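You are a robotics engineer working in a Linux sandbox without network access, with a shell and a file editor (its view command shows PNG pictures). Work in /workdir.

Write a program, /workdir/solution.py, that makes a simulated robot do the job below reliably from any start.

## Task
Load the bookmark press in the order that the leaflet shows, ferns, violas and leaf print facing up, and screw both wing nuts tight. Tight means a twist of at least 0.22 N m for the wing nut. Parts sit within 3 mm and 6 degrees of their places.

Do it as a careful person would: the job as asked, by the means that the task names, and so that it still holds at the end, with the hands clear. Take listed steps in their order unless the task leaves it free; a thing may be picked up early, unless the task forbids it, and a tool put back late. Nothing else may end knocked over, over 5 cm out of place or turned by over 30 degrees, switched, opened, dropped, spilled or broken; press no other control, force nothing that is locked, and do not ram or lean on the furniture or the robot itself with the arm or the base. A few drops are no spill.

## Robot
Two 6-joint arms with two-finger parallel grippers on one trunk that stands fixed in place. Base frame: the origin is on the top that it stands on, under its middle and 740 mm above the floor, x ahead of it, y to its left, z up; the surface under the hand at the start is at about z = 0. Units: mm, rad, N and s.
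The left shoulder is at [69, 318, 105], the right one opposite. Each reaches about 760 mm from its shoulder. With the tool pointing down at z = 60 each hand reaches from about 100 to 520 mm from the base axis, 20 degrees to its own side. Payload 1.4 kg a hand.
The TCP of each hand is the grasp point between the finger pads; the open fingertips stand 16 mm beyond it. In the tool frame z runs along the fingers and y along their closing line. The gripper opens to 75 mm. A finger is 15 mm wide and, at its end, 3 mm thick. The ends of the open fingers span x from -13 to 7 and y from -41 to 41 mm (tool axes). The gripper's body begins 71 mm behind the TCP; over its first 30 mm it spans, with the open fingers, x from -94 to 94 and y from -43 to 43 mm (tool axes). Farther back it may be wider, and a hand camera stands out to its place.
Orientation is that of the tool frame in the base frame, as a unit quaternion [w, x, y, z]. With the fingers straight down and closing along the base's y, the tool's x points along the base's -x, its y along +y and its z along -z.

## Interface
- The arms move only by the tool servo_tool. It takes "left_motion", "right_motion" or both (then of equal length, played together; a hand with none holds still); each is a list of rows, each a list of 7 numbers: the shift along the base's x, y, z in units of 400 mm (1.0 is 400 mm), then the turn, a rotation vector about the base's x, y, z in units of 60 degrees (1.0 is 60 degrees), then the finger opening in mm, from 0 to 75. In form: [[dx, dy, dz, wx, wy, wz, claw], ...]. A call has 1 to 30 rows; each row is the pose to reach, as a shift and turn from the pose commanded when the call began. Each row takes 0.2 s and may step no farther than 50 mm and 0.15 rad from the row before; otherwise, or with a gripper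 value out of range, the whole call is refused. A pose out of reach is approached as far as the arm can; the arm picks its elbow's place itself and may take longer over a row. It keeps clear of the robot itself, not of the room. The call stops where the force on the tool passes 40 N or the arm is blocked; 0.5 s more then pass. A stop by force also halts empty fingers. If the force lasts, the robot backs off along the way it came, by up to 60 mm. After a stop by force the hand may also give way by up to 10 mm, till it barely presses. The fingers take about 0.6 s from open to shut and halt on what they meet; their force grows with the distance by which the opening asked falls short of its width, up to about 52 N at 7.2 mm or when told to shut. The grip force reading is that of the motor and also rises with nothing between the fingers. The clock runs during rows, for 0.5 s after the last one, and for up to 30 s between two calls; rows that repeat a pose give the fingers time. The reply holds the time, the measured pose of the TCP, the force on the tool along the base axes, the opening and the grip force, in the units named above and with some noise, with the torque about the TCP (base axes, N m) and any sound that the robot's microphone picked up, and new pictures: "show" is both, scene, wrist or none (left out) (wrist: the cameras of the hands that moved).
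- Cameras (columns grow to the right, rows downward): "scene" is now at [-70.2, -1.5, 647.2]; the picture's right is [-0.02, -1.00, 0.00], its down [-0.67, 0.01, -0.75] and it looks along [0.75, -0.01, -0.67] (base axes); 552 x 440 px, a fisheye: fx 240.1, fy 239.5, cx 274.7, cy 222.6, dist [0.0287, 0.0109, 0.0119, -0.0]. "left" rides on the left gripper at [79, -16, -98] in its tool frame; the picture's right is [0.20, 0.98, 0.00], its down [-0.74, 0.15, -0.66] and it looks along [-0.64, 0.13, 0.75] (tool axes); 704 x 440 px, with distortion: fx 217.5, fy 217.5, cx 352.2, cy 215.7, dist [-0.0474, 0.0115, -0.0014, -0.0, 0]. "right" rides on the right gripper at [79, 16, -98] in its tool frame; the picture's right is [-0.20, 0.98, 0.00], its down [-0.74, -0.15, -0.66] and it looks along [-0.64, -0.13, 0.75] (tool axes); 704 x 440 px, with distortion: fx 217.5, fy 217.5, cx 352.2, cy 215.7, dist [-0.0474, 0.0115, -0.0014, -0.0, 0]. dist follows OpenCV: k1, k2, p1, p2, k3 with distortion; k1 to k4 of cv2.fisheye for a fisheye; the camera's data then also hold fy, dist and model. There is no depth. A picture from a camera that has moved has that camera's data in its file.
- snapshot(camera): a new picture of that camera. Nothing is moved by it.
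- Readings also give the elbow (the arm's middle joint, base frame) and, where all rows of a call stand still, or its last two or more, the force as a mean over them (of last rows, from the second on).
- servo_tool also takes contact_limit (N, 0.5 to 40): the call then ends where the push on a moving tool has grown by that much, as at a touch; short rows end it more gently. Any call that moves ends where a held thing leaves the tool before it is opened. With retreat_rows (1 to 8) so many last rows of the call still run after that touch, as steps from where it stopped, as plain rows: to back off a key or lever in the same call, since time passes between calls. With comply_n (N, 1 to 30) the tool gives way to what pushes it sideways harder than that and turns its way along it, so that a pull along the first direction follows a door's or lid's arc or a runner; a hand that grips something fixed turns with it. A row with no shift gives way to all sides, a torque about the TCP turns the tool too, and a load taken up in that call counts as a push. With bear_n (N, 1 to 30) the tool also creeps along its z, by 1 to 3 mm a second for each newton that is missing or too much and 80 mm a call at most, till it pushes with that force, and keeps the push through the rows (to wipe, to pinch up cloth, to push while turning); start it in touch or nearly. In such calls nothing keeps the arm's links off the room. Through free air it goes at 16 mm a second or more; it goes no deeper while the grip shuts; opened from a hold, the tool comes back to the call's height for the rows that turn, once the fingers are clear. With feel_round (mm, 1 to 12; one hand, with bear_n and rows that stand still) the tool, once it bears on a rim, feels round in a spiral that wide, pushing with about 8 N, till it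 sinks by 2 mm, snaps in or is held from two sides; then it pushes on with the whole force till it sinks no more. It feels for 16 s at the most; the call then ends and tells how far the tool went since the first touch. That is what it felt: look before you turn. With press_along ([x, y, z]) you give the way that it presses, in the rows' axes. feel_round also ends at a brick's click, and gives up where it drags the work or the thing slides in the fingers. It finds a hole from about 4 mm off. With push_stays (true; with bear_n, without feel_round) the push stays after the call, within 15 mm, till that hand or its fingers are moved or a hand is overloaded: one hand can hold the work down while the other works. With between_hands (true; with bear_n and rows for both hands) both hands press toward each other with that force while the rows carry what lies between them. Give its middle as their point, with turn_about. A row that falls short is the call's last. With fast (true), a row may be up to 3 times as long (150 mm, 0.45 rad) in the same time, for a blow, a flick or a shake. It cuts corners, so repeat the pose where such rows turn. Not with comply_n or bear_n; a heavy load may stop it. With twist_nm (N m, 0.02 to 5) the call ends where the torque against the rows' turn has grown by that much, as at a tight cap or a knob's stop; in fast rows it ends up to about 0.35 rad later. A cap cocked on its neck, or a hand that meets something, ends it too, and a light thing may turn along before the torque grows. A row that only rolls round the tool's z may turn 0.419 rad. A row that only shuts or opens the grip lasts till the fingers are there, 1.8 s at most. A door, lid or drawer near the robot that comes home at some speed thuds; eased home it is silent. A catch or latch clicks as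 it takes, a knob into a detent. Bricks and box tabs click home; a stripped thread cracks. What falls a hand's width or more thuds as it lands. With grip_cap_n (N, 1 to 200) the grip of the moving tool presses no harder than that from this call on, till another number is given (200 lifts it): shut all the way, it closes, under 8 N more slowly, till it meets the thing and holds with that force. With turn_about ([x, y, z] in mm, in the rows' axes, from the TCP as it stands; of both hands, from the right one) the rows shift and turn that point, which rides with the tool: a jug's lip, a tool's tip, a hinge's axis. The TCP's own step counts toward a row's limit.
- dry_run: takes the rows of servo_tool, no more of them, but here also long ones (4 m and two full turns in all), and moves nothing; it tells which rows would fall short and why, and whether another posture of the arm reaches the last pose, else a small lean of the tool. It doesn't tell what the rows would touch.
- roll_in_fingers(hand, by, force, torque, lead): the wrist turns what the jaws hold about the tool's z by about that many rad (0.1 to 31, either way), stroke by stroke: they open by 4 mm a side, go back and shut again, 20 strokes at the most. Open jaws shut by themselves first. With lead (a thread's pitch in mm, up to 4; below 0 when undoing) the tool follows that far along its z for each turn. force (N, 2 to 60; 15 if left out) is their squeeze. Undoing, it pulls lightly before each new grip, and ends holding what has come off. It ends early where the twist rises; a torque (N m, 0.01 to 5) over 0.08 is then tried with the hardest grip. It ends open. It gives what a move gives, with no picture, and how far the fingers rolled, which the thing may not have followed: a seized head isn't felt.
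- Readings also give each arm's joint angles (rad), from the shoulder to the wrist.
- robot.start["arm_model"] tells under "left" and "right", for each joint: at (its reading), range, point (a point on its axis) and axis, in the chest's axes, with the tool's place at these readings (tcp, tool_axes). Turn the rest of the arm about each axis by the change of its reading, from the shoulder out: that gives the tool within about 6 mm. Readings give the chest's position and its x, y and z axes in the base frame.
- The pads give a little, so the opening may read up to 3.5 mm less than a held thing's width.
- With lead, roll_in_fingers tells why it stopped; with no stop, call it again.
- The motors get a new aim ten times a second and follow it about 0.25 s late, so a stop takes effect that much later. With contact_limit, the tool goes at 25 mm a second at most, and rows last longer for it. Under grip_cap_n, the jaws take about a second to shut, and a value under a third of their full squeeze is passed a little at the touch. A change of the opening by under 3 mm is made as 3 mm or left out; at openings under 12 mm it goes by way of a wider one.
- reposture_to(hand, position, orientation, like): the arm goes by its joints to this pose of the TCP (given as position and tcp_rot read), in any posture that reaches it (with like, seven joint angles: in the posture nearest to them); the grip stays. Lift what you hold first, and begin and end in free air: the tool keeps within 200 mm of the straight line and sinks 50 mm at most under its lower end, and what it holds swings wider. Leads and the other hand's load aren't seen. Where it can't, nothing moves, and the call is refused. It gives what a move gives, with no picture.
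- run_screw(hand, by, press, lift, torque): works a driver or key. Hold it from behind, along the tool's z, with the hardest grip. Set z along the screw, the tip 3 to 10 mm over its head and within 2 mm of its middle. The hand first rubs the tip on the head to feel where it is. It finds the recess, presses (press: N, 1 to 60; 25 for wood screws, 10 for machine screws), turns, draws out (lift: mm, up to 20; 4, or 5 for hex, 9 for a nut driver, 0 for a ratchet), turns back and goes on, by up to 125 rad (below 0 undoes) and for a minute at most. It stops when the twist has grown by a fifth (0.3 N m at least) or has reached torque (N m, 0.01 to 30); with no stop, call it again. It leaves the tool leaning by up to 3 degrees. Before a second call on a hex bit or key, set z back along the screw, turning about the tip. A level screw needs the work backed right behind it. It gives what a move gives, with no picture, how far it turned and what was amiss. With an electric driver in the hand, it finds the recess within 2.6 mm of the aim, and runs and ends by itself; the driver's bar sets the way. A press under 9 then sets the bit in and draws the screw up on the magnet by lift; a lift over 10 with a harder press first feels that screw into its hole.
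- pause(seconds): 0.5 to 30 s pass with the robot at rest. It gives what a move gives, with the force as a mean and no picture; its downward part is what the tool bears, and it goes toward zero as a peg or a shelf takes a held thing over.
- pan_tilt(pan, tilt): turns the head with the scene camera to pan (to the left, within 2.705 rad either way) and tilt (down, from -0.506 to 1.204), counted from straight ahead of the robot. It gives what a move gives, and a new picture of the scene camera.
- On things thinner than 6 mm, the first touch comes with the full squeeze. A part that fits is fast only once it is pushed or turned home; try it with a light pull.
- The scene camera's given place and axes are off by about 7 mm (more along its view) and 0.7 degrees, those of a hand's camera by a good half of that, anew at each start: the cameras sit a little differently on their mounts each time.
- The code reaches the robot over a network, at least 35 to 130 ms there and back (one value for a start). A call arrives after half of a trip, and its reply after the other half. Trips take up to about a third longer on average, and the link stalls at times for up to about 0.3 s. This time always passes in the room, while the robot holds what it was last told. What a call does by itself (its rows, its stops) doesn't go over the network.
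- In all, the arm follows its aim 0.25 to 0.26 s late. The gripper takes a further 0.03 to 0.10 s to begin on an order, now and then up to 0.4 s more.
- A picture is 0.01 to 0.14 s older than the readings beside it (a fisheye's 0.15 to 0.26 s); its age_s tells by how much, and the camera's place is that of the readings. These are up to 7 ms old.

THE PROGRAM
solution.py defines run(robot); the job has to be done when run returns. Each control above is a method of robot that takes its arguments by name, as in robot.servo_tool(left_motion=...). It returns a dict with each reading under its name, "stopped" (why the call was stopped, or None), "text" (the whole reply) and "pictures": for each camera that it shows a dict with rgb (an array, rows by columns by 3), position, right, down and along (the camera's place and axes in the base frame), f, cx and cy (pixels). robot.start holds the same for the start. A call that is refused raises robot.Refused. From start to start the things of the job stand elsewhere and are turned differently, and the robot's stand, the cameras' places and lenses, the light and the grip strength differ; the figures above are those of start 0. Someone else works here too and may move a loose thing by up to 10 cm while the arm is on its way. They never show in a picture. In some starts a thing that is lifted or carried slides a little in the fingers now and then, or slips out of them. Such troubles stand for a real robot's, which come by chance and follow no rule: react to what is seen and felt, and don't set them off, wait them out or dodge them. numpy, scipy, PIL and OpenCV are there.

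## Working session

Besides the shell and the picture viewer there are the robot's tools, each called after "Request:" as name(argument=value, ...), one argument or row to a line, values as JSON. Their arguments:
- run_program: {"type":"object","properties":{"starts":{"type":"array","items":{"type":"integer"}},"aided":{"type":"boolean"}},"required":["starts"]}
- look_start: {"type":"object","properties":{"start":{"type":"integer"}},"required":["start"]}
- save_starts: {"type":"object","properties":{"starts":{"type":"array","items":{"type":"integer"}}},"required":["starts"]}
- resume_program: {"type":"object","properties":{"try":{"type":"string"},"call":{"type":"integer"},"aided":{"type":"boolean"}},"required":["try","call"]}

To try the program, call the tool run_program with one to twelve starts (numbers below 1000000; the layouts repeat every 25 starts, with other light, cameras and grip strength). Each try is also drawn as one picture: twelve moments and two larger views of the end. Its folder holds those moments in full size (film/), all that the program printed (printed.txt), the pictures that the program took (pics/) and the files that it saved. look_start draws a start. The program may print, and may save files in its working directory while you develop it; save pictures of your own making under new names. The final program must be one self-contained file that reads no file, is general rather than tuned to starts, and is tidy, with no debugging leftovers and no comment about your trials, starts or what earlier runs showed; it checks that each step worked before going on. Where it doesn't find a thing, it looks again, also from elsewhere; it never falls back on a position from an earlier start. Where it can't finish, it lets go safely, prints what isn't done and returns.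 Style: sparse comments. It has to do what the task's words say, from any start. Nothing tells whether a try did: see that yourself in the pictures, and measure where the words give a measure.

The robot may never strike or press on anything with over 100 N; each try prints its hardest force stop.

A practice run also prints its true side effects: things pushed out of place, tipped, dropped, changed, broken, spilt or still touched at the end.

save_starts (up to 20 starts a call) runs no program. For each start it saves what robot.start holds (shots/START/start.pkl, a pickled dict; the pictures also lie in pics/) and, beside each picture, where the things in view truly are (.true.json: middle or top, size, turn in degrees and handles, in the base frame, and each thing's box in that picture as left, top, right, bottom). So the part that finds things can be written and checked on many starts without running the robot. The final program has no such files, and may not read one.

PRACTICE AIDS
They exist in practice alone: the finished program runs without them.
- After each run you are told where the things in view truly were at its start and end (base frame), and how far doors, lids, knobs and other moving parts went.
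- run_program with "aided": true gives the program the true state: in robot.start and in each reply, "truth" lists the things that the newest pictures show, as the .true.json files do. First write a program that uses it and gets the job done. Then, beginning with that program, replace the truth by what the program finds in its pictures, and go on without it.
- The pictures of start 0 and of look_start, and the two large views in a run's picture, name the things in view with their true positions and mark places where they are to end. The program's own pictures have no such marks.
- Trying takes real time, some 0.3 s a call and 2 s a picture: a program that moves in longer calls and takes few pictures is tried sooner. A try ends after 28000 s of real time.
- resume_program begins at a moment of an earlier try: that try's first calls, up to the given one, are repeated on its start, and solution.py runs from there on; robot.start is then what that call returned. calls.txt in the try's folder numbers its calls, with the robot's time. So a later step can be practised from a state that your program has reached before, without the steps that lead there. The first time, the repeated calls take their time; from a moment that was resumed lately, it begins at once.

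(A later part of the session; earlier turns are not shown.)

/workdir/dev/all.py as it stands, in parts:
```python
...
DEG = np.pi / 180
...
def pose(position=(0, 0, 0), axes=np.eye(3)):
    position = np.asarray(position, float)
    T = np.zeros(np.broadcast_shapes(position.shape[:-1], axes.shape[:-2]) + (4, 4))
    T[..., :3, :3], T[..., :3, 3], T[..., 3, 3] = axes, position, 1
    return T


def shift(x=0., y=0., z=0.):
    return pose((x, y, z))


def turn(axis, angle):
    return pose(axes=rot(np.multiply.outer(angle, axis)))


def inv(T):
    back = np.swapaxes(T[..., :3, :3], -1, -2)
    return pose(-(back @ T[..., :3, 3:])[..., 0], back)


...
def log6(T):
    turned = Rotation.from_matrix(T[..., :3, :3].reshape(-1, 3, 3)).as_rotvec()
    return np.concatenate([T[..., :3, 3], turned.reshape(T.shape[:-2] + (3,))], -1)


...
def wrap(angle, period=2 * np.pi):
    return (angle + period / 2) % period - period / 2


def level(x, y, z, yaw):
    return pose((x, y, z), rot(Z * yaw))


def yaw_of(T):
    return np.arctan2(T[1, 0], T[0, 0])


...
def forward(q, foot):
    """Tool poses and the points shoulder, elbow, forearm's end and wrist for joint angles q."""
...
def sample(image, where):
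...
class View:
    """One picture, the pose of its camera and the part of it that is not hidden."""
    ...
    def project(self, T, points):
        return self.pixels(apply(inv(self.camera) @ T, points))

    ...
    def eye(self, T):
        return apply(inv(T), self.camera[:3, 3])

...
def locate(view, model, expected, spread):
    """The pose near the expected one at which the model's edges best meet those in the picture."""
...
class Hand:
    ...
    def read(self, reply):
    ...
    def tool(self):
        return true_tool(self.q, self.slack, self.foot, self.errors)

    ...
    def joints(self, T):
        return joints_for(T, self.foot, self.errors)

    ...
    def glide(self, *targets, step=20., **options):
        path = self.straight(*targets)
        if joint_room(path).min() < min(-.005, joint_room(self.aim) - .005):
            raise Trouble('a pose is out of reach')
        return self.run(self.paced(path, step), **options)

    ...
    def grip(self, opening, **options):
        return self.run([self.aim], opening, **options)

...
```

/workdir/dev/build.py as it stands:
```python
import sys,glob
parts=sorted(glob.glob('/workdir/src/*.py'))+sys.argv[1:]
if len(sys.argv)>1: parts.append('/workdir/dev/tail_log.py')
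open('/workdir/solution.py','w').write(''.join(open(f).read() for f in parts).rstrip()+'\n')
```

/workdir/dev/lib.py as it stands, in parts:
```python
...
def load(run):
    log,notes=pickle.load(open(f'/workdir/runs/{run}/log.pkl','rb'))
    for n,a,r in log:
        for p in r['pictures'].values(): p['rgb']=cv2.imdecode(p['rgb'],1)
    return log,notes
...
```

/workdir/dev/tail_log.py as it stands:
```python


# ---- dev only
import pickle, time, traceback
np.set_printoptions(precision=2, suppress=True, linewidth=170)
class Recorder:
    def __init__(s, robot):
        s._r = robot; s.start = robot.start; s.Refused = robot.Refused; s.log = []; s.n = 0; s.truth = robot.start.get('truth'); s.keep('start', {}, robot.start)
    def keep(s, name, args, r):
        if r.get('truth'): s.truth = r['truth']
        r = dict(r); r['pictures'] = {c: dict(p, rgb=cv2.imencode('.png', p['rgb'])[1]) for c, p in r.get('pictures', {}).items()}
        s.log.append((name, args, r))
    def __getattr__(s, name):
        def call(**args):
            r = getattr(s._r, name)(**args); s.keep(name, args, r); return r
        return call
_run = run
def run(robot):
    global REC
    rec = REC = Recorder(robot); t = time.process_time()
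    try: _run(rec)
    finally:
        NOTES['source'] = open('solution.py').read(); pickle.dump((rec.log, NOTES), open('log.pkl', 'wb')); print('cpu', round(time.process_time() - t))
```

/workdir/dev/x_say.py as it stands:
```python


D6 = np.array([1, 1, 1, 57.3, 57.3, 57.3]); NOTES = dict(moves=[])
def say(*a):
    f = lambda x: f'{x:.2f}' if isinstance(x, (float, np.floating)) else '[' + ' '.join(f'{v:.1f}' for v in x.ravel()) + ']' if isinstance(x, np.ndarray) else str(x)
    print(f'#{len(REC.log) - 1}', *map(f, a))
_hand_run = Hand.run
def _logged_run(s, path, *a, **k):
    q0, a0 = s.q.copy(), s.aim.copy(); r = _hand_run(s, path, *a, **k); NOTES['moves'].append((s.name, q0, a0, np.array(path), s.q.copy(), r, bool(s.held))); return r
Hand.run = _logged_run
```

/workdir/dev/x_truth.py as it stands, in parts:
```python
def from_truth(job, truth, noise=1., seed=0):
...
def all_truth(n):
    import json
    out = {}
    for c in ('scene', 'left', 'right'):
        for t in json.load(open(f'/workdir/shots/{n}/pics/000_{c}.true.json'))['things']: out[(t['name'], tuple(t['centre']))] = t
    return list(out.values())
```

Request:
resume_program(
  try="013_start2",
  call=376,
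  aided=true,
)

```text
start 2: the program ran to its end; ended at 678 s after 59 calls; force stops 0; side effects: none; picture: runs/016_start2/film.png
truly, at the start (base frame, mm): bookmark press base middle [189.0, -216.0, 29.0], turned 103.0 degrees; fern blotter middle [245.0, 45.0, 18.0], turned 3.0 degrees; corrugated spacer middle [305.0, -417.0, 18.0], turned 32.0 degrees; viola blotter middle [248.0, -34.0, 18.0], turned 3.0 degrees; corrugated spacer middle [241.0, 125.0, 18.0], turned 3.0 degrees; press top board middle [348.0, -485.0, 22.0], turned 32.0 degrees; wide washer middle [316.0, -207.0, 19.0], turned -74.0 degrees; wide washer middle [328.0, -249.0, 19.0], turned -74.0 degrees; wing nut middle [447.0, -134.0, 9.0], turned -113.0 degrees; wing nut middle [459.0, -214.0, 9.0], turned -142.0 degrees; wing nut board middle [322.0, -228.0, 10.0], turned -74.0 degrees; press board rest middle [326.0, -451.0, 8.0], turned -58.0 degrees; leaflet middle [613.0, -171.0, 133.0], turned -90.0 degrees; yard pothos middle [687.0, 405.0, 87.0], turned -95.0 degrees; blotter rest middle [245.0, 45.0, 8.0], turned -87.0 degrees
truly, at the end (base frame, mm): bookmark press base middle [159.0, -245.0, 29.0], turned 77.0 degrees; fern blotter middle [159.0, -245.0, 20.0], turned 77.0 degrees; corrugated spacer middle [159.0, -245.0, 24.0], turned 77.0 degrees; viola blotter middle [159.0, -245.0, 28.0], turned 77.0 degrees; corrugated spacer middle [158.0, -245.0, 32.0], turned 77.0 degrees; press top board middle [159.0, -244.0, 40.0], turned 77.0 degrees; wide washer middle [177.0, -165.0, 47.0], turned -63.0 degrees; wing nut middle [178.0, -165.0, 58.0], turned 62.0 degrees; wing nut middle [459.0, -214.0, 9.0], turned -142.0 degrees; wing nut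 board middle [322.0, -228.0, 10.0], turned -74.0 degrees; blotter rest middle [245.0, 45.0, 8.0], turned -87.0 degrees; yard pothos middle [687.0, 405.0, 87.0], turned -95.0 degrees; press board rest middle [326.0, -451.0, 8.0], turned -58.0 degrees; leaflet middle [613.0, -171.0, 133.0], turned -90.0 degrees
#3 (-17.0, 76.0, (48.0, 0))
#7 -35 [0.09, 0.35, 0.6] [1.8 -1.3 -1.1] [0.12, -0.04] (-18.0, 73.0, (47.0, 1))
#11 -42 [0.67, 0.56, 0.51] [2.7 0.4 -0.4] [-0.09, 0.01] (-18.0, 71.0, (48.0, 2))
['stopped in row 2 (right hand): the held thing left the tool; the commanded pose is now the measured one']
#15 -53 [0.36, 0.04, 0.0] [-1.5 -0.3 -0.4] [0.05, -0.02] (-15.0, 77.0, (48.0, 0))
#19 -60 [0.03, 0.01, 0.02] [-0.4 -1.7 -0.1] [0.01, 0.0] (-15.0, 77.0, (48.0, 0))
#23 -68 [0.05, 0.01, 0.01] [-0.7 -0.5 -1.1] [-0.02, -0.03] (-15.0, 77.0, (48.0, 0))
#27 -75 [0.01, 0.05, 0.04] [0.5 0.3 0.4] [-0.06, 0.01] (-15.0, 77.0, (48.0, 0))
#31 -83 [-0.02, 0.04, -0.04] [0.0 1.0 -0.2] [-0.06, 0.04] (-15.0, 77.0, (48.0, 0))
#35 -90 [0.02, 0.02, 0.02] [0.2 -0.5 -0.7] [0.02, -0.01] (-15.0, 77.0, (48.0, 0))
#39 -98 [0.01, 0.02, 0.04] [-0.3 0.1 -0.3] [-0.02, -0.02] (-15.0, 77.0, (48.0, 0))
#43 -105 [0.03, 0.0, 0.01] [-1.3 -1.2 -0.8] [0.02, -0.01] (-15.0, 77.0, (48.0, 0))
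#47 -113 [-0.01, 0.01, 0.0] [-0.8 -0.1 -0.3] [-0.01, -0.02] (-15.0, 77.0, (48.0, 0))
#51 -120 [0.0, -0.01, 0.06] [1.5 1.4 -0.1] [-0.04, 0.02] (-15.0, 77.0, (48.0, 0))
#55 -128 [0.01, 0.07, 0.06] [-0.4 -0.5 0.6] [0.03, 0.02] (-15.0, 77.0, (48.0, 0))
#59 -135 [0.04, 0.02, 0.04] [0.3 0.4 0.3] [0.0, -0.02] (-15.0, 77.0, (48.0, 0))
cpu 1
```

```bash
cd /workdir && cat > dev/e8.py <<'EOF'
def run(robot):
    r = robot.pause(seconds=.5)
    def tr():
        robot.snapshot(camera='right'); out = {}
        for t in REC.truth:
            if t['name'] == 'wing nut' and t['centre'][2] > 30: out['n'] = (t['yaw'], t['foot_top_z'][0], t['tilt'])
            if 'base' in t['name']: out['b'] = t['yaw']
            if t['name'] == 'wide washer' and t['centre'][1] > -200: out['w'] = t['yaw']
        return '%.0f b%.0f z%.0f t%.0f w%s' % ((out['n'][0] - out['b']) % -360, out['b'], *out['n'][1:], out.get('w')) if 'n' in out and 'b' in out else ''
    def R(r):
        w, x, y, z = r['right_tcp_rot']; return Rotation.from_quat([x, y, z, w]).as_matrix()
    def go(a, n=2, **k):
        rows = [[0, 0, 0, *(R(r)[:, 2] * a / 60), 0] for a in np.linspace(0, a, n + 1)[1:]]
        return robot.servo_tool(right_motion=rows, **k)
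    r = robot.servo_tool(right_motion=[[0, 0, -3 / 400, 0, 0, 0, 60]] * 2)
    r = robot.servo_tool(right_motion=[[0] * 7] * 2, grip_cap_n=200); say(tr())
    for j in range(18):
        ts = []
        for k in range(4):
            r = go(3); ts.append(round(r['right_wrist_torque'][2] * 100))
            extra = [l for l in r['text'].split('\n') if not l.startswith(('left', 'right', 'chest', 'head', 'time'))]
            if extra: print(extra)
            if ts[-1] > 60: break
        print(*ts, np.array(r['right_ft_force']).round(), r['right_wrist_torque'][:2], tr())
        if ts[-1] > 60: break
EOF
python3 dev/build.py dev/x_say.py dev/e8.py
```

```text
(no output)
```

Request:
resume_program(
  try="013_start2",
  call=365,
  aided=true,
)

```text
start 2: the program ran to its end; ended at 685 s after 94 calls; force stops 0; side effects: yd press top is still touched; yd wing is still touched; picture: runs/017_start2/film.png
truly, at the start (base frame, mm): bookmark press base middle [189.0, -216.0, 29.0], turned 103.0 degrees; fern blotter middle [245.0, 45.0, 18.0], turned 3.0 degrees; corrugated spacer middle [305.0, -417.0, 18.0], turned 32.0 degrees; viola blotter middle [248.0, -34.0, 18.0], turned 3.0 degrees; corrugated spacer middle [241.0, 125.0, 18.0], turned 3.0 degrees; press top board middle [348.0, -485.0, 22.0], turned 32.0 degrees; wide washer middle [316.0, -207.0, 19.0], turned -74.0 degrees; wide washer middle [328.0, -249.0, 19.0], turned -74.0 degrees; wing nut middle [447.0, -134.0, 9.0], turned -113.0 degrees; wing nut middle [459.0, -214.0, 9.0], turned -142.0 degrees; wing nut board middle [322.0, -228.0, 10.0], turned -74.0 degrees; press board rest middle [326.0, -451.0, 8.0], turned -58.0 degrees; leaflet middle [613.0, -171.0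, 133.0], turned -90.0 degrees; yard pothos middle [687.0, 405.0, 87.0], turned -95.0 degrees; blotter rest middle [245.0, 45.0, 8.0], turned -87.0 degrees
truly, at the end (base frame, mm): bookmark press base middle [155.0, -217.0, 29.0], turned 72.0 degrees; fern blotter middle [156.0, -217.0, 21.0], turned 72.0 degrees; corrugated spacer middle [155.0, -218.0, 24.0], turned 72.0 degrees; viola blotter middle [155.0, -218.0, 28.0], turned 72.0 degrees; corrugated spacer middle [154.0, -217.0, 32.0], turned 72.0 degrees; press top board middle [155.0, -216.0, 40.0], turned 72.0 degrees; wide washer middle [180.0, -139.0, 47.0], turned -72.0 degrees; wide washer middle [130.0, -295.0, 48.0], turned -40.0 degrees; wing nut middle [180.0, -139.0, 58.0], turned 54.0 degrees; wing nut middle [459.0, -214.0, 9.0], turned -142.0 degrees; wing nut board middle [322.0, -228.0, 10.0], turned -74.0 degrees; blotter rest middle [245.0, 45.0, 8.0], turned -87.0 degrees; yard pothos middle [687.0, 405.0, 87.0], turned -95.0 degrees; press board rest middle [326.0, -451.0, 8.0], turned -58.0 degrees; leaflet middle [613.0, -171.0, 133.0], turned -90.0 degrees
#4 -205 b99 z48 t0 w-42.0
4 14 12 14 [1. 2. 1.] [-0.18, 0.04] -213 b96 z48 t0 w-45.0
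9 9 12 11 [-0. -2.  1.] [0.06, 0.1] -219 b91 z48 t0 w-49.0
5 20 13 19 [2. 1. 2.] [-0.13, 0.08] -221 b80 z48 t0 w-61.0
15 8 12 12 [ 1. -0.  1.] [0.01, 0.18] -230 b77 z48 t0 w-64.0
9 13 7 8 [ 0. -0.  3.] [-0.07, 0.19] -240 b77 z48 t0 w-65.0
14 3 6 9 [ 2. -1.  0.] [-0.07, 0.14] -253 b77 z48 t1 w-65.0
10 5 12 7 [-1. -2.  0.] [0.02, 0.08] -265 b77 z48 t1 w-65.0
7 1 7 12 [-0. -1.  2.] [0.02, 0.09] -276 b77 z48 t1 w-65.0
13 10 6 8 [ 0. -2.  5.] [0.21, 0.08] -288 b77 z48 t1 w-66.0
17 10 16 13 [ 0. -0.  2.] [0.12, 0.09] -299 b76 z48 t1 w-66.0
8 8 11 11 [ 1.  0. -1.] [-0.05, 0.07] -311 b76 z48 t1 w-66.0
17 15 18 17 [1. 0. 1.] [-0.04, 0.06] -321 b75 z48 t0 w-67.0
14 15 12 12 [1. 0. 1.] [-0.12, -0.12] -332 b75 z47 t0 w-68.0
17 9 9 11 [0. 1. 1.] [-0.28, -0.03] -344 b75 z48 t0 w-69.0
12 10 10 14 [2. 1. 2.] [-0.54, 0.13] -356 b75 z49 t0 w-69.0
14 20 9 14 [2. 2. 2.] [-0.48, 0.19] -8 b75 z49 t0 w-69.0
18 8 15 34 [2. 0. 0.] [-0.16, 0.14] -18 b74 z48 t2 w-70.0
55 46 41 26 [1. 1. 0.] [-0.02, -0.05] -18 b72 z48 t1 w-72.0
cpu 1
```

```bash
cd /workdir && cat > dev/e9.py <<'EOF'
K = np.array([80, 80, 80, 10, 10, 10.])
def jac(q, foot):
    T = forward(q, foot)[0]; Ts = forward(q + np.eye(6) * 1e-4, foot)[0]
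    return np.c_[(Ts[:, :3, 3] - T[:3, 3]) / 1000, log6(pose(axes=Ts[:, :3, :3] @ T[:3, :3].T))[:, 3:]] / 1e-4
def run(robot):
    robot.start.update(robot.pause(seconds=.5) | dict(pictures={}))
    robot.start['pictures'] = {n: robot.snapshot(camera=n)['pictures'][n] for n in ('right',)}
    h = Hand(robot, 'right'); h.opening = 60
    def tr():
        robot.snapshot(camera='right'); out = {}
        for t in REC.truth:
            if t['name'] == 'wing nut' and t['centre'][2] > 30: out['n'] = (t['yaw'], t['foot_top_z'][0], t['tilt'])
            if 'base' in t['name']: out['b'] = t['yaw']
        return '%.0f b%.0f z%.0f t%.0f' % ((out['n'][0] - out['b']) % -360, out['b'], *out['n'][1:]) if 'n' in out and 'b' in out else ''
    h.grip(0, grip_cap_n=200); T0 = h.tool(); q0 = h.q.copy()
    def cmd(a, F):
        q = h.joints(T0 @ turn(Z, a)); return q + jac(q, h.foot)[:, :3] @ (T0[:3, 2] * F) / K
    for F in (5, 10, 15, 20, 10, 0):
        ok = h.run(np.linspace(h.aim, cmd(0, F), 4)[1:], rest=2)
        tau = jac(h.q, h.foot) @ -np.r_[h.force, h.torque]
        say(F, ok, h.force, h.torque * 100, 'dq', (h.aim - h.q) / DEG, 'K', tau / (h.aim - h.q), 'moved', log6(inv(T0) @ h.tool()) * D6, h.reply['stopped'] or '')
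    print(tr())
EOF
python3 dev/build.py dev/x_say.py dev/e9.py
```

```text
(no output)
```

Request:
resume_program(
  try="013_start2",
  call=365,
  aided=true,
)

```text
start 2: the program ran to its end; ended at 619 s after 10 calls; force stops 0; side effects: yd wing is still touched; picture: runs/018_start2/film.png
truly, at the start (base frame, mm): bookmark press base middle [189.0, -216.0, 29.0], turned 103.0 degrees; fern blotter middle [245.0, 45.0, 18.0], turned 3.0 degrees; corrugated spacer middle [305.0, -417.0, 18.0], turned 32.0 degrees; viola blotter middle [248.0, -34.0, 18.0], turned 3.0 degrees; corrugated spacer middle [241.0, 125.0, 18.0], turned 3.0 degrees; press top board middle [348.0, -485.0, 22.0], turned 32.0 degrees; wide washer middle [316.0, -207.0, 19.0], turned -74.0 degrees; wide washer middle [328.0, -249.0, 19.0], turned -74.0 degrees; wing nut middle [447.0, -134.0, 9.0], turned -113.0 degrees; wing nut middle [459.0, -214.0, 9.0], turned -142.0 degrees; wing nut board middle [322.0, -228.0, 10.0], turned -74.0 degrees; press board rest middle [326.0, -451.0, 8.0], turned -58.0 degrees; leaflet middle [613.0, -171.0, 133.0], turned -90.0 degrees; yard pothos middle [687.0, 405.0, 87.0], turned -95.0 degrees; blotter rest middle [245.0, 45.0, 8.0], turned -87.0 degrees
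truly, at the end (base frame, mm): bookmark press base middle [181.0, -219.0, 29.0], turned 99.0 degrees; fern blotter middle [182.0, -219.0, 20.0], turned 99.0 degrees; corrugated spacer middle [181.0, -220.0, 24.0], turned 99.0 degrees; viola blotter middle [181.0, -220.0, 28.0], turned 99.0 degrees; corrugated spacer middle [181.0, -220.0, 32.0], turned 99.0 degrees; press top board middle [180.0, -219.0, 40.0], turned 99.0 degrees; wide washer middle [169.0, -139.0, 47.0], turned -42.0 degrees; wide washer middle [193.0, -300.0, 47.0], turned -13.0 degrees; wing nut middle [169.0, -138.0, 58.0], turned -105.0 degrees; wing nut middle [459.0, -214.0, 9.0], turned -142.0 degrees; wing nut board middle [322.0, -228.0, 10.0], turned -74.0 degrees; blotter rest middle [245.0, 45.0, 8.0], turned -87.0 degrees; yard pothos middle [687.0, 405.0, 87.0], turned -95.0 degrees; press board rest middle [326.0, -451.0, 8.0], turned -58.0 degrees; leaflet middle [613.0, -171.0, 133.0], turned -90.0 degrees
#4 5 True [0.4 0.7 4.5] [-8.0 1.0 1.0] dq [-0.1 0.7 0.8 0.1 -1.1 0.3] K [17.0 64.1 86.2 57.4 13.6 8.4] moved [-0.5 0.1 0.3 -0.0 -0.2 -0.3] 
#5 10 True [-0.5 0.4 8.4] [10.0 -2.0 -4.0] dq [0.1 1.3 1.7 0.2 -2.2 0.3] K [-40.7 70.1 74.5 50.2 7.1 -6.0] moved [-0.7 0.4 0.4 -0.1 -0.3 -0.3] 
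#6 15 True [0.4 0.3 14.0] [-6.0 0.0 -1.0] dq [-0.2 1.9 2.6 0.3 -3.5 0.2] K [-10.8 71.9 78.3 14.3 11.8 -0.6] moved [-1.1 0.8 0.7 -0.2 -0.3 -0.3] 
#7 20 True [0.7 0.8 18.6] [-15.0 7.0 5.0] dq [0.0 2.2 3.5 0.4 -4.6 0.4] K [-67.2 78.9 77.5 14.8 11.3 12.3] moved [-1.4 1.1 1.6 -0.5 -0.5 -0.4] 
#8 10 True [-0.9 0.3 9.3] [-6.0 0.0 -1.0] dq [0.1 1.3 1.7 0.2 -2.2 0.4] K [-100.2 69.1 78.1 -7.5 7.9 -1.4] moved [-0.8 0.6 0.7 -0.1 -0.3 -0.4] 
#9 0 True [-0.5 0.1 -0.0] [10.0 -3.0 -2.0] dq [0.3 0.1 -0.0 -0.0 0.1 0.5] K [-17.4 65.4 -327.3 -379.1 49.8 -2.7] moved [0.2 -0.1 -0.1 0.1 -0.1 -0.3] 
-204 b99 z48 t0
cpu 0
```

```bash
cd /workdir && python3 - <<'EOF'
s=open('dev/e9.py').read()
s=s[:s.index("    for F in (5, 10")]+'''    def angle(): return log6(inv(T0) @ h.tool())[5]
    def angle(): return yaw_of(inv(T0) @ h.tool()) % (2 * np.pi)
    F = 18; h.run(np.linspace(h.aim, cmd(0, F), 4)[1:], rest=1); a = 0; ts = []
    for k in range(120):
        a += (3 if a < 165 * DEG else 1) * DEG; ok = h.run([cmd(a, F)], rest=0); ts.append(round(h.torque[2] * 100))
        if len(ts) == 6 or ts[-1] > 42 or not ok:
            print(*ts, h.force.round(), h.torque[:2], (inv(T0) @ h.tool())[:3, 3].round(1), tr(), h.reply['stopped'] or '')
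            if ts[-1] > 42 and a > 100 * DEG or not ok: break
            ts = []
    a = angle(); h.run([cmd(a, F)]); h.run(np.linspace(h.aim, cmd(a, 0), 4)[1:]); h.grip(50); print('open', tr()); h.grip(0); h.run(np.linspace(h.aim, cmd(a, F), 4)[1:], rest=1); ts = []
    for k in range(24):
        a -= .7 * DEG; ok = h.run([cmd(a, F)], rest=0); ts.append(round(h.torque[2] * 100))
        if len(ts) == 6: print(*ts, tr()); ts = []
'''
open('dev/e9.py','w').write(s)
EOF
python3 dev/build.py dev/x_say.py dev/e9.py
```

```text
(no output)
```

Request:
resume_program(
  try="013_start2",
  call=365,
  aided=true,
)

```text
start 2: the program ran to its end; ended at 716 s after 150 calls; force stops 0; side effects: yd wing is still touched; picture: runs/019_start2/film.png
truly, at the start (base frame, mm): bookmark press base middle [189.0, -216.0, 29.0], turned 103.0 degrees; fern blotter middle [245.0, 45.0, 18.0], turned 3.0 degrees; corrugated spacer middle [305.0, -417.0, 18.0], turned 32.0 degrees; viola blotter middle [248.0, -34.0, 18.0], turned 3.0 degrees; corrugated spacer middle [241.0, 125.0, 18.0], turned 3.0 degrees; press top board middle [348.0, -485.0, 22.0], turned 32.0 degrees; wide washer middle [316.0, -207.0, 19.0], turned -74.0 degrees; wide washer middle [328.0, -249.0, 19.0], turned -74.0 degrees; wing nut middle [447.0, -134.0, 9.0], turned -113.0 degrees; wing nut middle [459.0, -214.0, 9.0], turned -142.0 degrees; wing nut board middle [322.0, -228.0, 10.0], turned -74.0 degrees; press board rest middle [326.0, -451.0, 8.0], turned -58.0 degrees; leaflet middle [613.0, -171.0, 133.0], turned -90.0 degrees; yard pothos middle [687.0, 405.0, 87.0], turned -95.0 degrees; blotter rest middle [245.0, 45.0, 8.0], turned -87.0 degrees
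truly, at the end (base frame, mm): bookmark press base middle [165.0, -215.0, 29.0], turned 85.0 degrees; fern blotter middle [166.0, -215.0, 20.0], turned 85.0 degrees; corrugated spacer middle [165.0, -216.0, 24.0], turned 85.0 degrees; viola blotter middle [165.0, -216.0, 28.0], turned 85.0 degrees; corrugated spacer middle [165.0, -215.0, 32.0], turned 85.0 degrees; press top board middle [165.0, -214.0, 40.0], turned 85.0 degrees; wide washer middle [172.0, -133.0, 47.0], turned -58.0 degrees; wide washer middle [158.0, -296.0, 47.0], turned -27.0 degrees; wing nut middle [173.0, -133.0, 58.0], turned 65.0 degrees; wing nut board middle [322.0, -228.0, 10.0], turned -74.0 degrees; blotter rest middle [245.0, 45.0, 8.0], turned -87.0 degrees; yard pothos middle [687.0, 405.0, 87.0], turned -95.0 degrees; press board rest middle [326.0, -451.0, 8.0], turned -58.0 degrees; leaflet middle [613.0, -171.0, 133.0], turned -90.0 degrees
10 17 4 25 18 18 [ 0. -2. 16.] [ 0.21 -0.07] [-0.4  0.3  1.1] -220 b98 z48 t0 
8 20 34 31 26 37 [-2. -2. 16.] [ 0.14 -0.09] [ 0.1 -0.3  0.8] -234 b97 z48 t0 
26 34 33 33 25 44 [-2. -1. 16.] [ 0.09 -0.13] [-1.9 -1.3  0.7] -237 b82 z48 t0 
31 33 11 5 11 7 [-1.  1. 18.] [-0.06  0.1 ] [-1.9 -2.2  1.2] -252 b77 z48 t0 
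9 7 4 9 11 9 [-0. -1. 16.] [-0.04 -0.11] [-1.3 -1.5  1.1] -270 b77 z48 t0 
7 13 7 15 11 7 [ 0.  0. 18.] [-0.04 -0.01] [-0.4 -0.3  1.5] -287 b77 z48 t0 
6 6 13 11 10 6 [ 0.  1. 15.] [ 0.   -0.02] [-0.2  0.7  1.7] -305 b77 z47 t0 
11 8 8 17 14 9 [-0.  2. 15.] [-0.32 -0.06] [-0.2  1.8  2.2] -323 b77 z47 t0 
19 19 7 13 10 12 [-0. -2. 13.] [0.48 0.08] [0.3 2.5 2.9] -338 b76 z47 t0 
12 12 9 11 12 8 [ 0.  1. 14.] [0.05 0.04] [-0.1  2.9  3. ] -348 b76 z47 t0 
9 9 9 8 13 9 [ 0. -0. 14.] [ 0.34 -0.05] [-0.2  3.1  3.1] -354 b76 z47 t0 
10 8 12 14 11 15 [-1.  1. 12.] [0.03 0.02] [-0.4  3.3  3.3] -0 b76 z47 t0 
14 12 22 13 14 9 [-1.  1. 13.] [ 0.03 -0.02] [-0.4  3.5  3.3] -6 b76 z47 t0 
11 10 12 16 11 13 [ 1.  1. 13.] [0.  0.1] [-0.7  3.6  3.4] -13 b76 z47 t0 
14 13 11 14 10 12 [ 1.  1. 15.] [-0.16  0.21] [-1.   3.8  3.8] -18 b76 z47 t0 
16 7 11 14 37 46 [ 2.  1. 13.] [-0.21  0.25] [-1.2  4.   3.9] -23 b76 z47 t0 
open -22 b76 z48 t0
-8 -29 -18 -19 -22 -16 -22 b77 z48 t0
-24 -26 -32 -27 -32 -32 -21 b79 z48 t0
-28 -29 -33 -50 -26 -26 -21 b82 z48 t0
-31 -31 -35 -34 -35 -24 -20 b85 z48 t0
cpu 1
```

```bash
cd /workdir && python3 - <<'EOF'
s=open('dev/e9.py').read()
s=s[:s.index("    def angle(): return log6")]+'''    def angle(): return wrap(yaw_of(inv(T0) @ h.tool()))
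    a = 0
    for F, way, n in ((32, 1, 20), (25, -1, 24), (25, 1, 24), (25, -1, 24), (32, 1, 24), (32, -1, 24), (20, 1, 24)):
        h.run(np.linspace(h.aim, cmd(a, F), 4)[1:], rest=1); ts = []; fs = []
        for k in range(n):
            a += way * 2.5 * DEG; ok = h.run([cmd(a, F)], rest=0); ts.append(round(h.torque[2] * 100)); fs.append(h.force[2])
            if not ok: print(h.reply['stopped']); break
        print(F, way, round(np.mean(fs)), '|', *ts, '|', h.torque[:2], (inv(T0) @ h.tool())[:3, 3].round(1), tr())
        h.run(np.linspace(h.aim, cmd(a, 0), 4)[1:]); h.grip(50); h.grip(0)
'''
open('dev/e9.py','w').write(s)
EOF
python3 dev/build.py dev/x_say.py dev/e9.py
```

```text
(no output)
```

Request:
resume_program(
  try="013_start2",
  call=365,
  aided=true,
)

```text
start 2: the program ran to its end; ended at 781 s after 202 calls; force stops 0; side effects: yd wing is still touched; picture: runs/020_start2/film.png
truly, at the start (base frame, mm): bookmark press base middle [189.0, -216.0, 29.0], turned 103.0 degrees; fern blotter middle [245.0, 45.0, 18.0], turned 3.0 degrees; corrugated spacer middle [305.0, -417.0, 18.0], turned 32.0 degrees; viola blotter middle [248.0, -34.0, 18.0], turned 3.0 degrees; corrugated spacer middle [241.0, 125.0, 18.0], turned 3.0 degrees; press top board middle [348.0, -485.0, 22.0], turned 32.0 degrees; wide washer middle [316.0, -207.0, 19.0], turned -74.0 degrees; wide washer middle [328.0, -249.0, 19.0], turned -74.0 degrees; wing nut middle [447.0, -134.0, 9.0], turned -113.0 degrees; wing nut middle [459.0, -214.0, 9.0], turned -142.0 degrees; wing nut board middle [322.0, -228.0, 10.0], turned -74.0 degrees; press board rest middle [326.0, -451.0, 8.0], turned -58.0 degrees; leaflet middle [613.0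, -171.0, 133.0], turned -90.0 degrees; yard pothos middle [687.0, 405.0, 87.0], turned -95.0 degrees; blotter rest middle [245.0, 45.0, 8.0], turned -87.0 degrees
truly, at the end (base frame, mm): bookmark press base middle [178.0, -221.0, 29.0], turned 97.0 degrees; press top board middle [178.0, -220.0, 40.0], turned 97.0 degrees; wide washer middle [169.0, -139.0, 47.0], turned -42.0 degrees; wing nut middle [169.0, -140.0, 58.0], turned -85.0 degrees; wing nut board middle [322.0, -228.0, 10.0], turned -74.0 degrees; blotter rest middle [245.0, 45.0, 8.0], turned -87.0 degrees; yard pothos middle [687.0, 405.0, 87.0], turned -95.0 degrees; press board rest middle [326.0, -451.0, 8.0], turned -58.0 degrees; leaflet middle [613.0, -171.0, 133.0], turned -90.0 degrees
32 1 27 | 10 8 10 10 20 16 10 29 20 19 29 29 44 33 34 34 36 48 44 46 | [-0.06  0.  ] [0.1 0.8 4.5] -244 b96 z48 t0
25 -1 21 | -21 -30 -36 -31 -46 -27 -31 -22 -32 -17 -18 -12 -13 -10 -13 -6 -5 -9 -4 -4 -6 -5 -4 -5 | [ 0.29 -0.09] [-3.   5.5  5.3] -187 b96 z48 t0
stopped in row 1 (right hand): the held thing left the tool; the commanded pose is now the measured one
25 1 21 | 6 9 6 13 10 9 11 9 10 11 9 8 19 23 29 21 35 20 21 36 25 12 0 1 | [-0.05  0.02] [-0.4  0.5  4.7] -173 b96 z48 t1
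25 -1 22 | 0 -8 -3 -1 -2 -4 -10 -2 -10 -6 -4 -4 -8 -4 -7 -7 -3 -4 -7 -1 -13 1 -9 -6 | [ 0.2  -0.31] [-6.   6.3  7.1] -121 b96 z48 t0
32 1 27 | 8 11 11 8 9 11 8 6 10 6 10 7 9 4 6 7 8 7 9 9 11 7 6 11 | [0.   0.22] [ 1.  -0.6  6.3] -180 b96 z48 t0
32 -1 27 | 0 1 -3 0 -8 3 1 -2 -4 0 -1 -5 -11 -5 -7 -5 -7 -8 -4 -2 -2 0 -1 -6 | [0.05 0.02] [-4.8  7.1  7.3] -123 b97 z48 t0
20 1 18 | 6 6 0 2 6 -1 5 2 8 3 8 3 8 8 10 4 8 10 2 2 2 10 9 6 | [-0.09  0.26] [-0.2 -1.2  4.2] -181 b97 z48 t0
cpu 1
```

```bash
cd /workdir && python3 - <<'EOF'
s=open('dev/e9.py').read()
s=s[:s.index("    h.grip(0, grip_cap_n=200); T0")]+'''    h.grip(0, grip_cap_n=200); T0 = h.tool(); h.grip(64)
    h.glide(T0 @ turn(Z, np.pi / 4), T0 @ turn(Z, np.pi / 2) @ shift(z=3)); print(tr()); h.grip(0); T0 = h.tool(); print(h.gap)
    def cmd(a, F):
        q = h.joints(T0 @ turn(Z, a)); return q + jac(q, h.foot)[:, :3] @ (T0[:3, 2] * F) / K
    a = 0; F = 22; h.run(np.linspace(h.aim, cmd(a, F), 4)[1:], rest=1)
    for j in range(6):
        ts = []
        for k in range(8):
            a += 2 * DEG; ok = h.run([cmd(a, F)], rest=0); ts.append(round(h.torque[2] * 100))
            extra = [l for l in h.reply['text'].split('\\n') if not l.startswith(('left', 'right', 'chest', 'head', 'time'))]
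            if extra: print(extra)
        print(*ts, '|', h.force.round(), h.torque[:2], h.gap, tr())
'''
open('dev/e10.py','w').write(s)
EOF
python3 dev/build.py dev/x_say.py dev/e10.py
```

```text
(no output)
```

Request:
resume_program(
  try="013_start2",
  call=376,
  aided=true,
)

```text
start 2: the program ran to its end; ended at 681 s after 62 calls; force stops 0; side effects: yd press top is still touched; yd washer is still touched; yd wing is still touched; picture: runs/021_start2/film.png
truly, at the start (base frame, mm): bookmark press base middle [189.0, -216.0, 29.0], turned 103.0 degrees; fern blotter middle [245.0, 45.0, 18.0], turned 3.0 degrees; corrugated spacer middle [305.0, -417.0, 18.0], turned 32.0 degrees; viola blotter middle [248.0, -34.0, 18.0], turned 3.0 degrees; corrugated spacer middle [241.0, 125.0, 18.0], turned 3.0 degrees; press top board middle [348.0, -485.0, 22.0], turned 32.0 degrees; wide washer middle [316.0, -207.0, 19.0], turned -74.0 degrees; wide washer middle [328.0, -249.0, 19.0], turned -74.0 degrees; wing nut middle [447.0, -134.0, 9.0], turned -113.0 degrees; wing nut middle [459.0, -214.0, 9.0], turned -142.0 degrees; wing nut board middle [322.0, -228.0, 10.0], turned -74.0 degrees; press board rest middle [326.0, -451.0, 8.0], turned -58.0 degrees; leaflet middle [613.0, -171.0, 133.0], turned -90.0 degrees; yard pothos middle [687.0, 405.0, 87.0], turned -95.0 degrees; blotter rest middle [245.0, 45.0, 8.0], turned -87.0 degrees
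truly, at the end (base frame, mm): bookmark press base middle [177.0, -211.0, 32.0], turned 51.0 degrees; fern blotter middle [178.0, -213.0, 24.0], turned 52.0 degrees; corrugated spacer middle [177.0, -213.0, 27.0], turned 52.0 degrees; viola blotter middle [177.0, -212.0, 31.0], turned 52.0 degrees; corrugated spacer middle [176.0, -211.0, 35.0], turned 52.0 degrees; press top board middle [176.0, -210.0, 43.0], turned 52.0 degrees; wide washer middle [226.0, -145.0, 49.0], turned -90.0 degrees; wide washer middle [123.0, -273.0, 51.0], turned -59.0 degrees; wing nut middle [224.0, -145.0, 61.0], turned 34.0 degrees; wing nut middle [459.0, -214.0, 9.0], turned -142.0 degrees; wing nut board middle [322.0, -228.0, 10.0], turned -74.0 degrees; blotter rest middle [245.0, 45.0, 8.0], turned -87.0 degrees; yard pothos middle [687.0, 405.0, 87.0], turned -95.0 degrees; press board rest middle [326.0, -451.0, 8.0], turned -58.0 degrees; leaflet middle [613.0, -171.0, 133.0], turned -90.0 degrees
-17 b76 z48 t0
15.7
13 14 14 13 6 2 5 12 | [ 2.  1. 22.] [0.17 0.45] 15.1 -17 b77 z47 t0
21 29 49 68 94 120 120 142 | [ 1.  0. 19.] [-0.38  0.22] 15.4 -18 b73 z47 t0
154 155 153 181 165 174 175 184 | [ 8.  4. 22.] [-1.05  1.2 ] 16.5 -18 b67 z47 t0
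194 187 209 201 215 232 221 229 | [14.  1. 21.] [-1.65  1.7 ] 17.6 -18 b59 z48 t3
201 214 205 224 181 204 178 160 | [10. -4. 21.] [-0.09  0.34] 24.4 -18 b51 z48 t7
146 141 157 121 97 101 91 87 | [10. -3. 20.] [-0.47  0.61] 27.2 -17 b51 z48 t9
cpu 1
```

```bash
cd /workdir
cd dev && cat > v2.py <<'EOF'
from lib import *
exec(open('x_truth.py').read())
class J:
    def __init__(s): s.things=[]
    def add(s,t): s.things.append(t); return t
def strip(v,T,s=1.0,half=(112,34)):
    gx=np.arange(-half[0],half[0],1/s);gy=np.arange(-half[1],half[1],1/s);P=np.stack([*np.meshgrid(gx,gy),np.zeros((len(gy),len(gx)))],-1)
    return sample(v.raw,v.project(T,P.reshape(-1,3))).reshape(len(gy),len(gx),3)
rows=[]
for n in range(0,25,2):
    st=pickle.load(open(f'../shots/{n}/start.pkl','rb'));v=View(st['pictures']['scene']);j=J();from_truth(j,all_truth(n),0)
    g=230/np.percentile(v.raw,99);row=[]
    for k in ('fern','viola','spacer','top','base','board'):
        t=[t for t in j.things if t.kind==k]
        if not t: row.append(np.zeros((68,224,3)));continue
        f=locate(v,t[0].model,t[0].pose,[10,10,.3,.003,.003,.02])
        row.append(strip(v,f.pose@shift(z={'base':18,'board':8}.get(k,0)))*g)
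    for t in ([t for t in j.things if t.kind=='nut']*2+j.things)[:2]: row.append(strip(v,level(*t.pose[:2,3],8,0),half=(34,34))*g)
    rows.append(np.hstack(row))
cv2.imwrite('../a.png',np.vstack(rows).clip(0,255).astype(np.uint8)[...,::-1])
EOF
python3 v2.py
```

```text
(no output)
```

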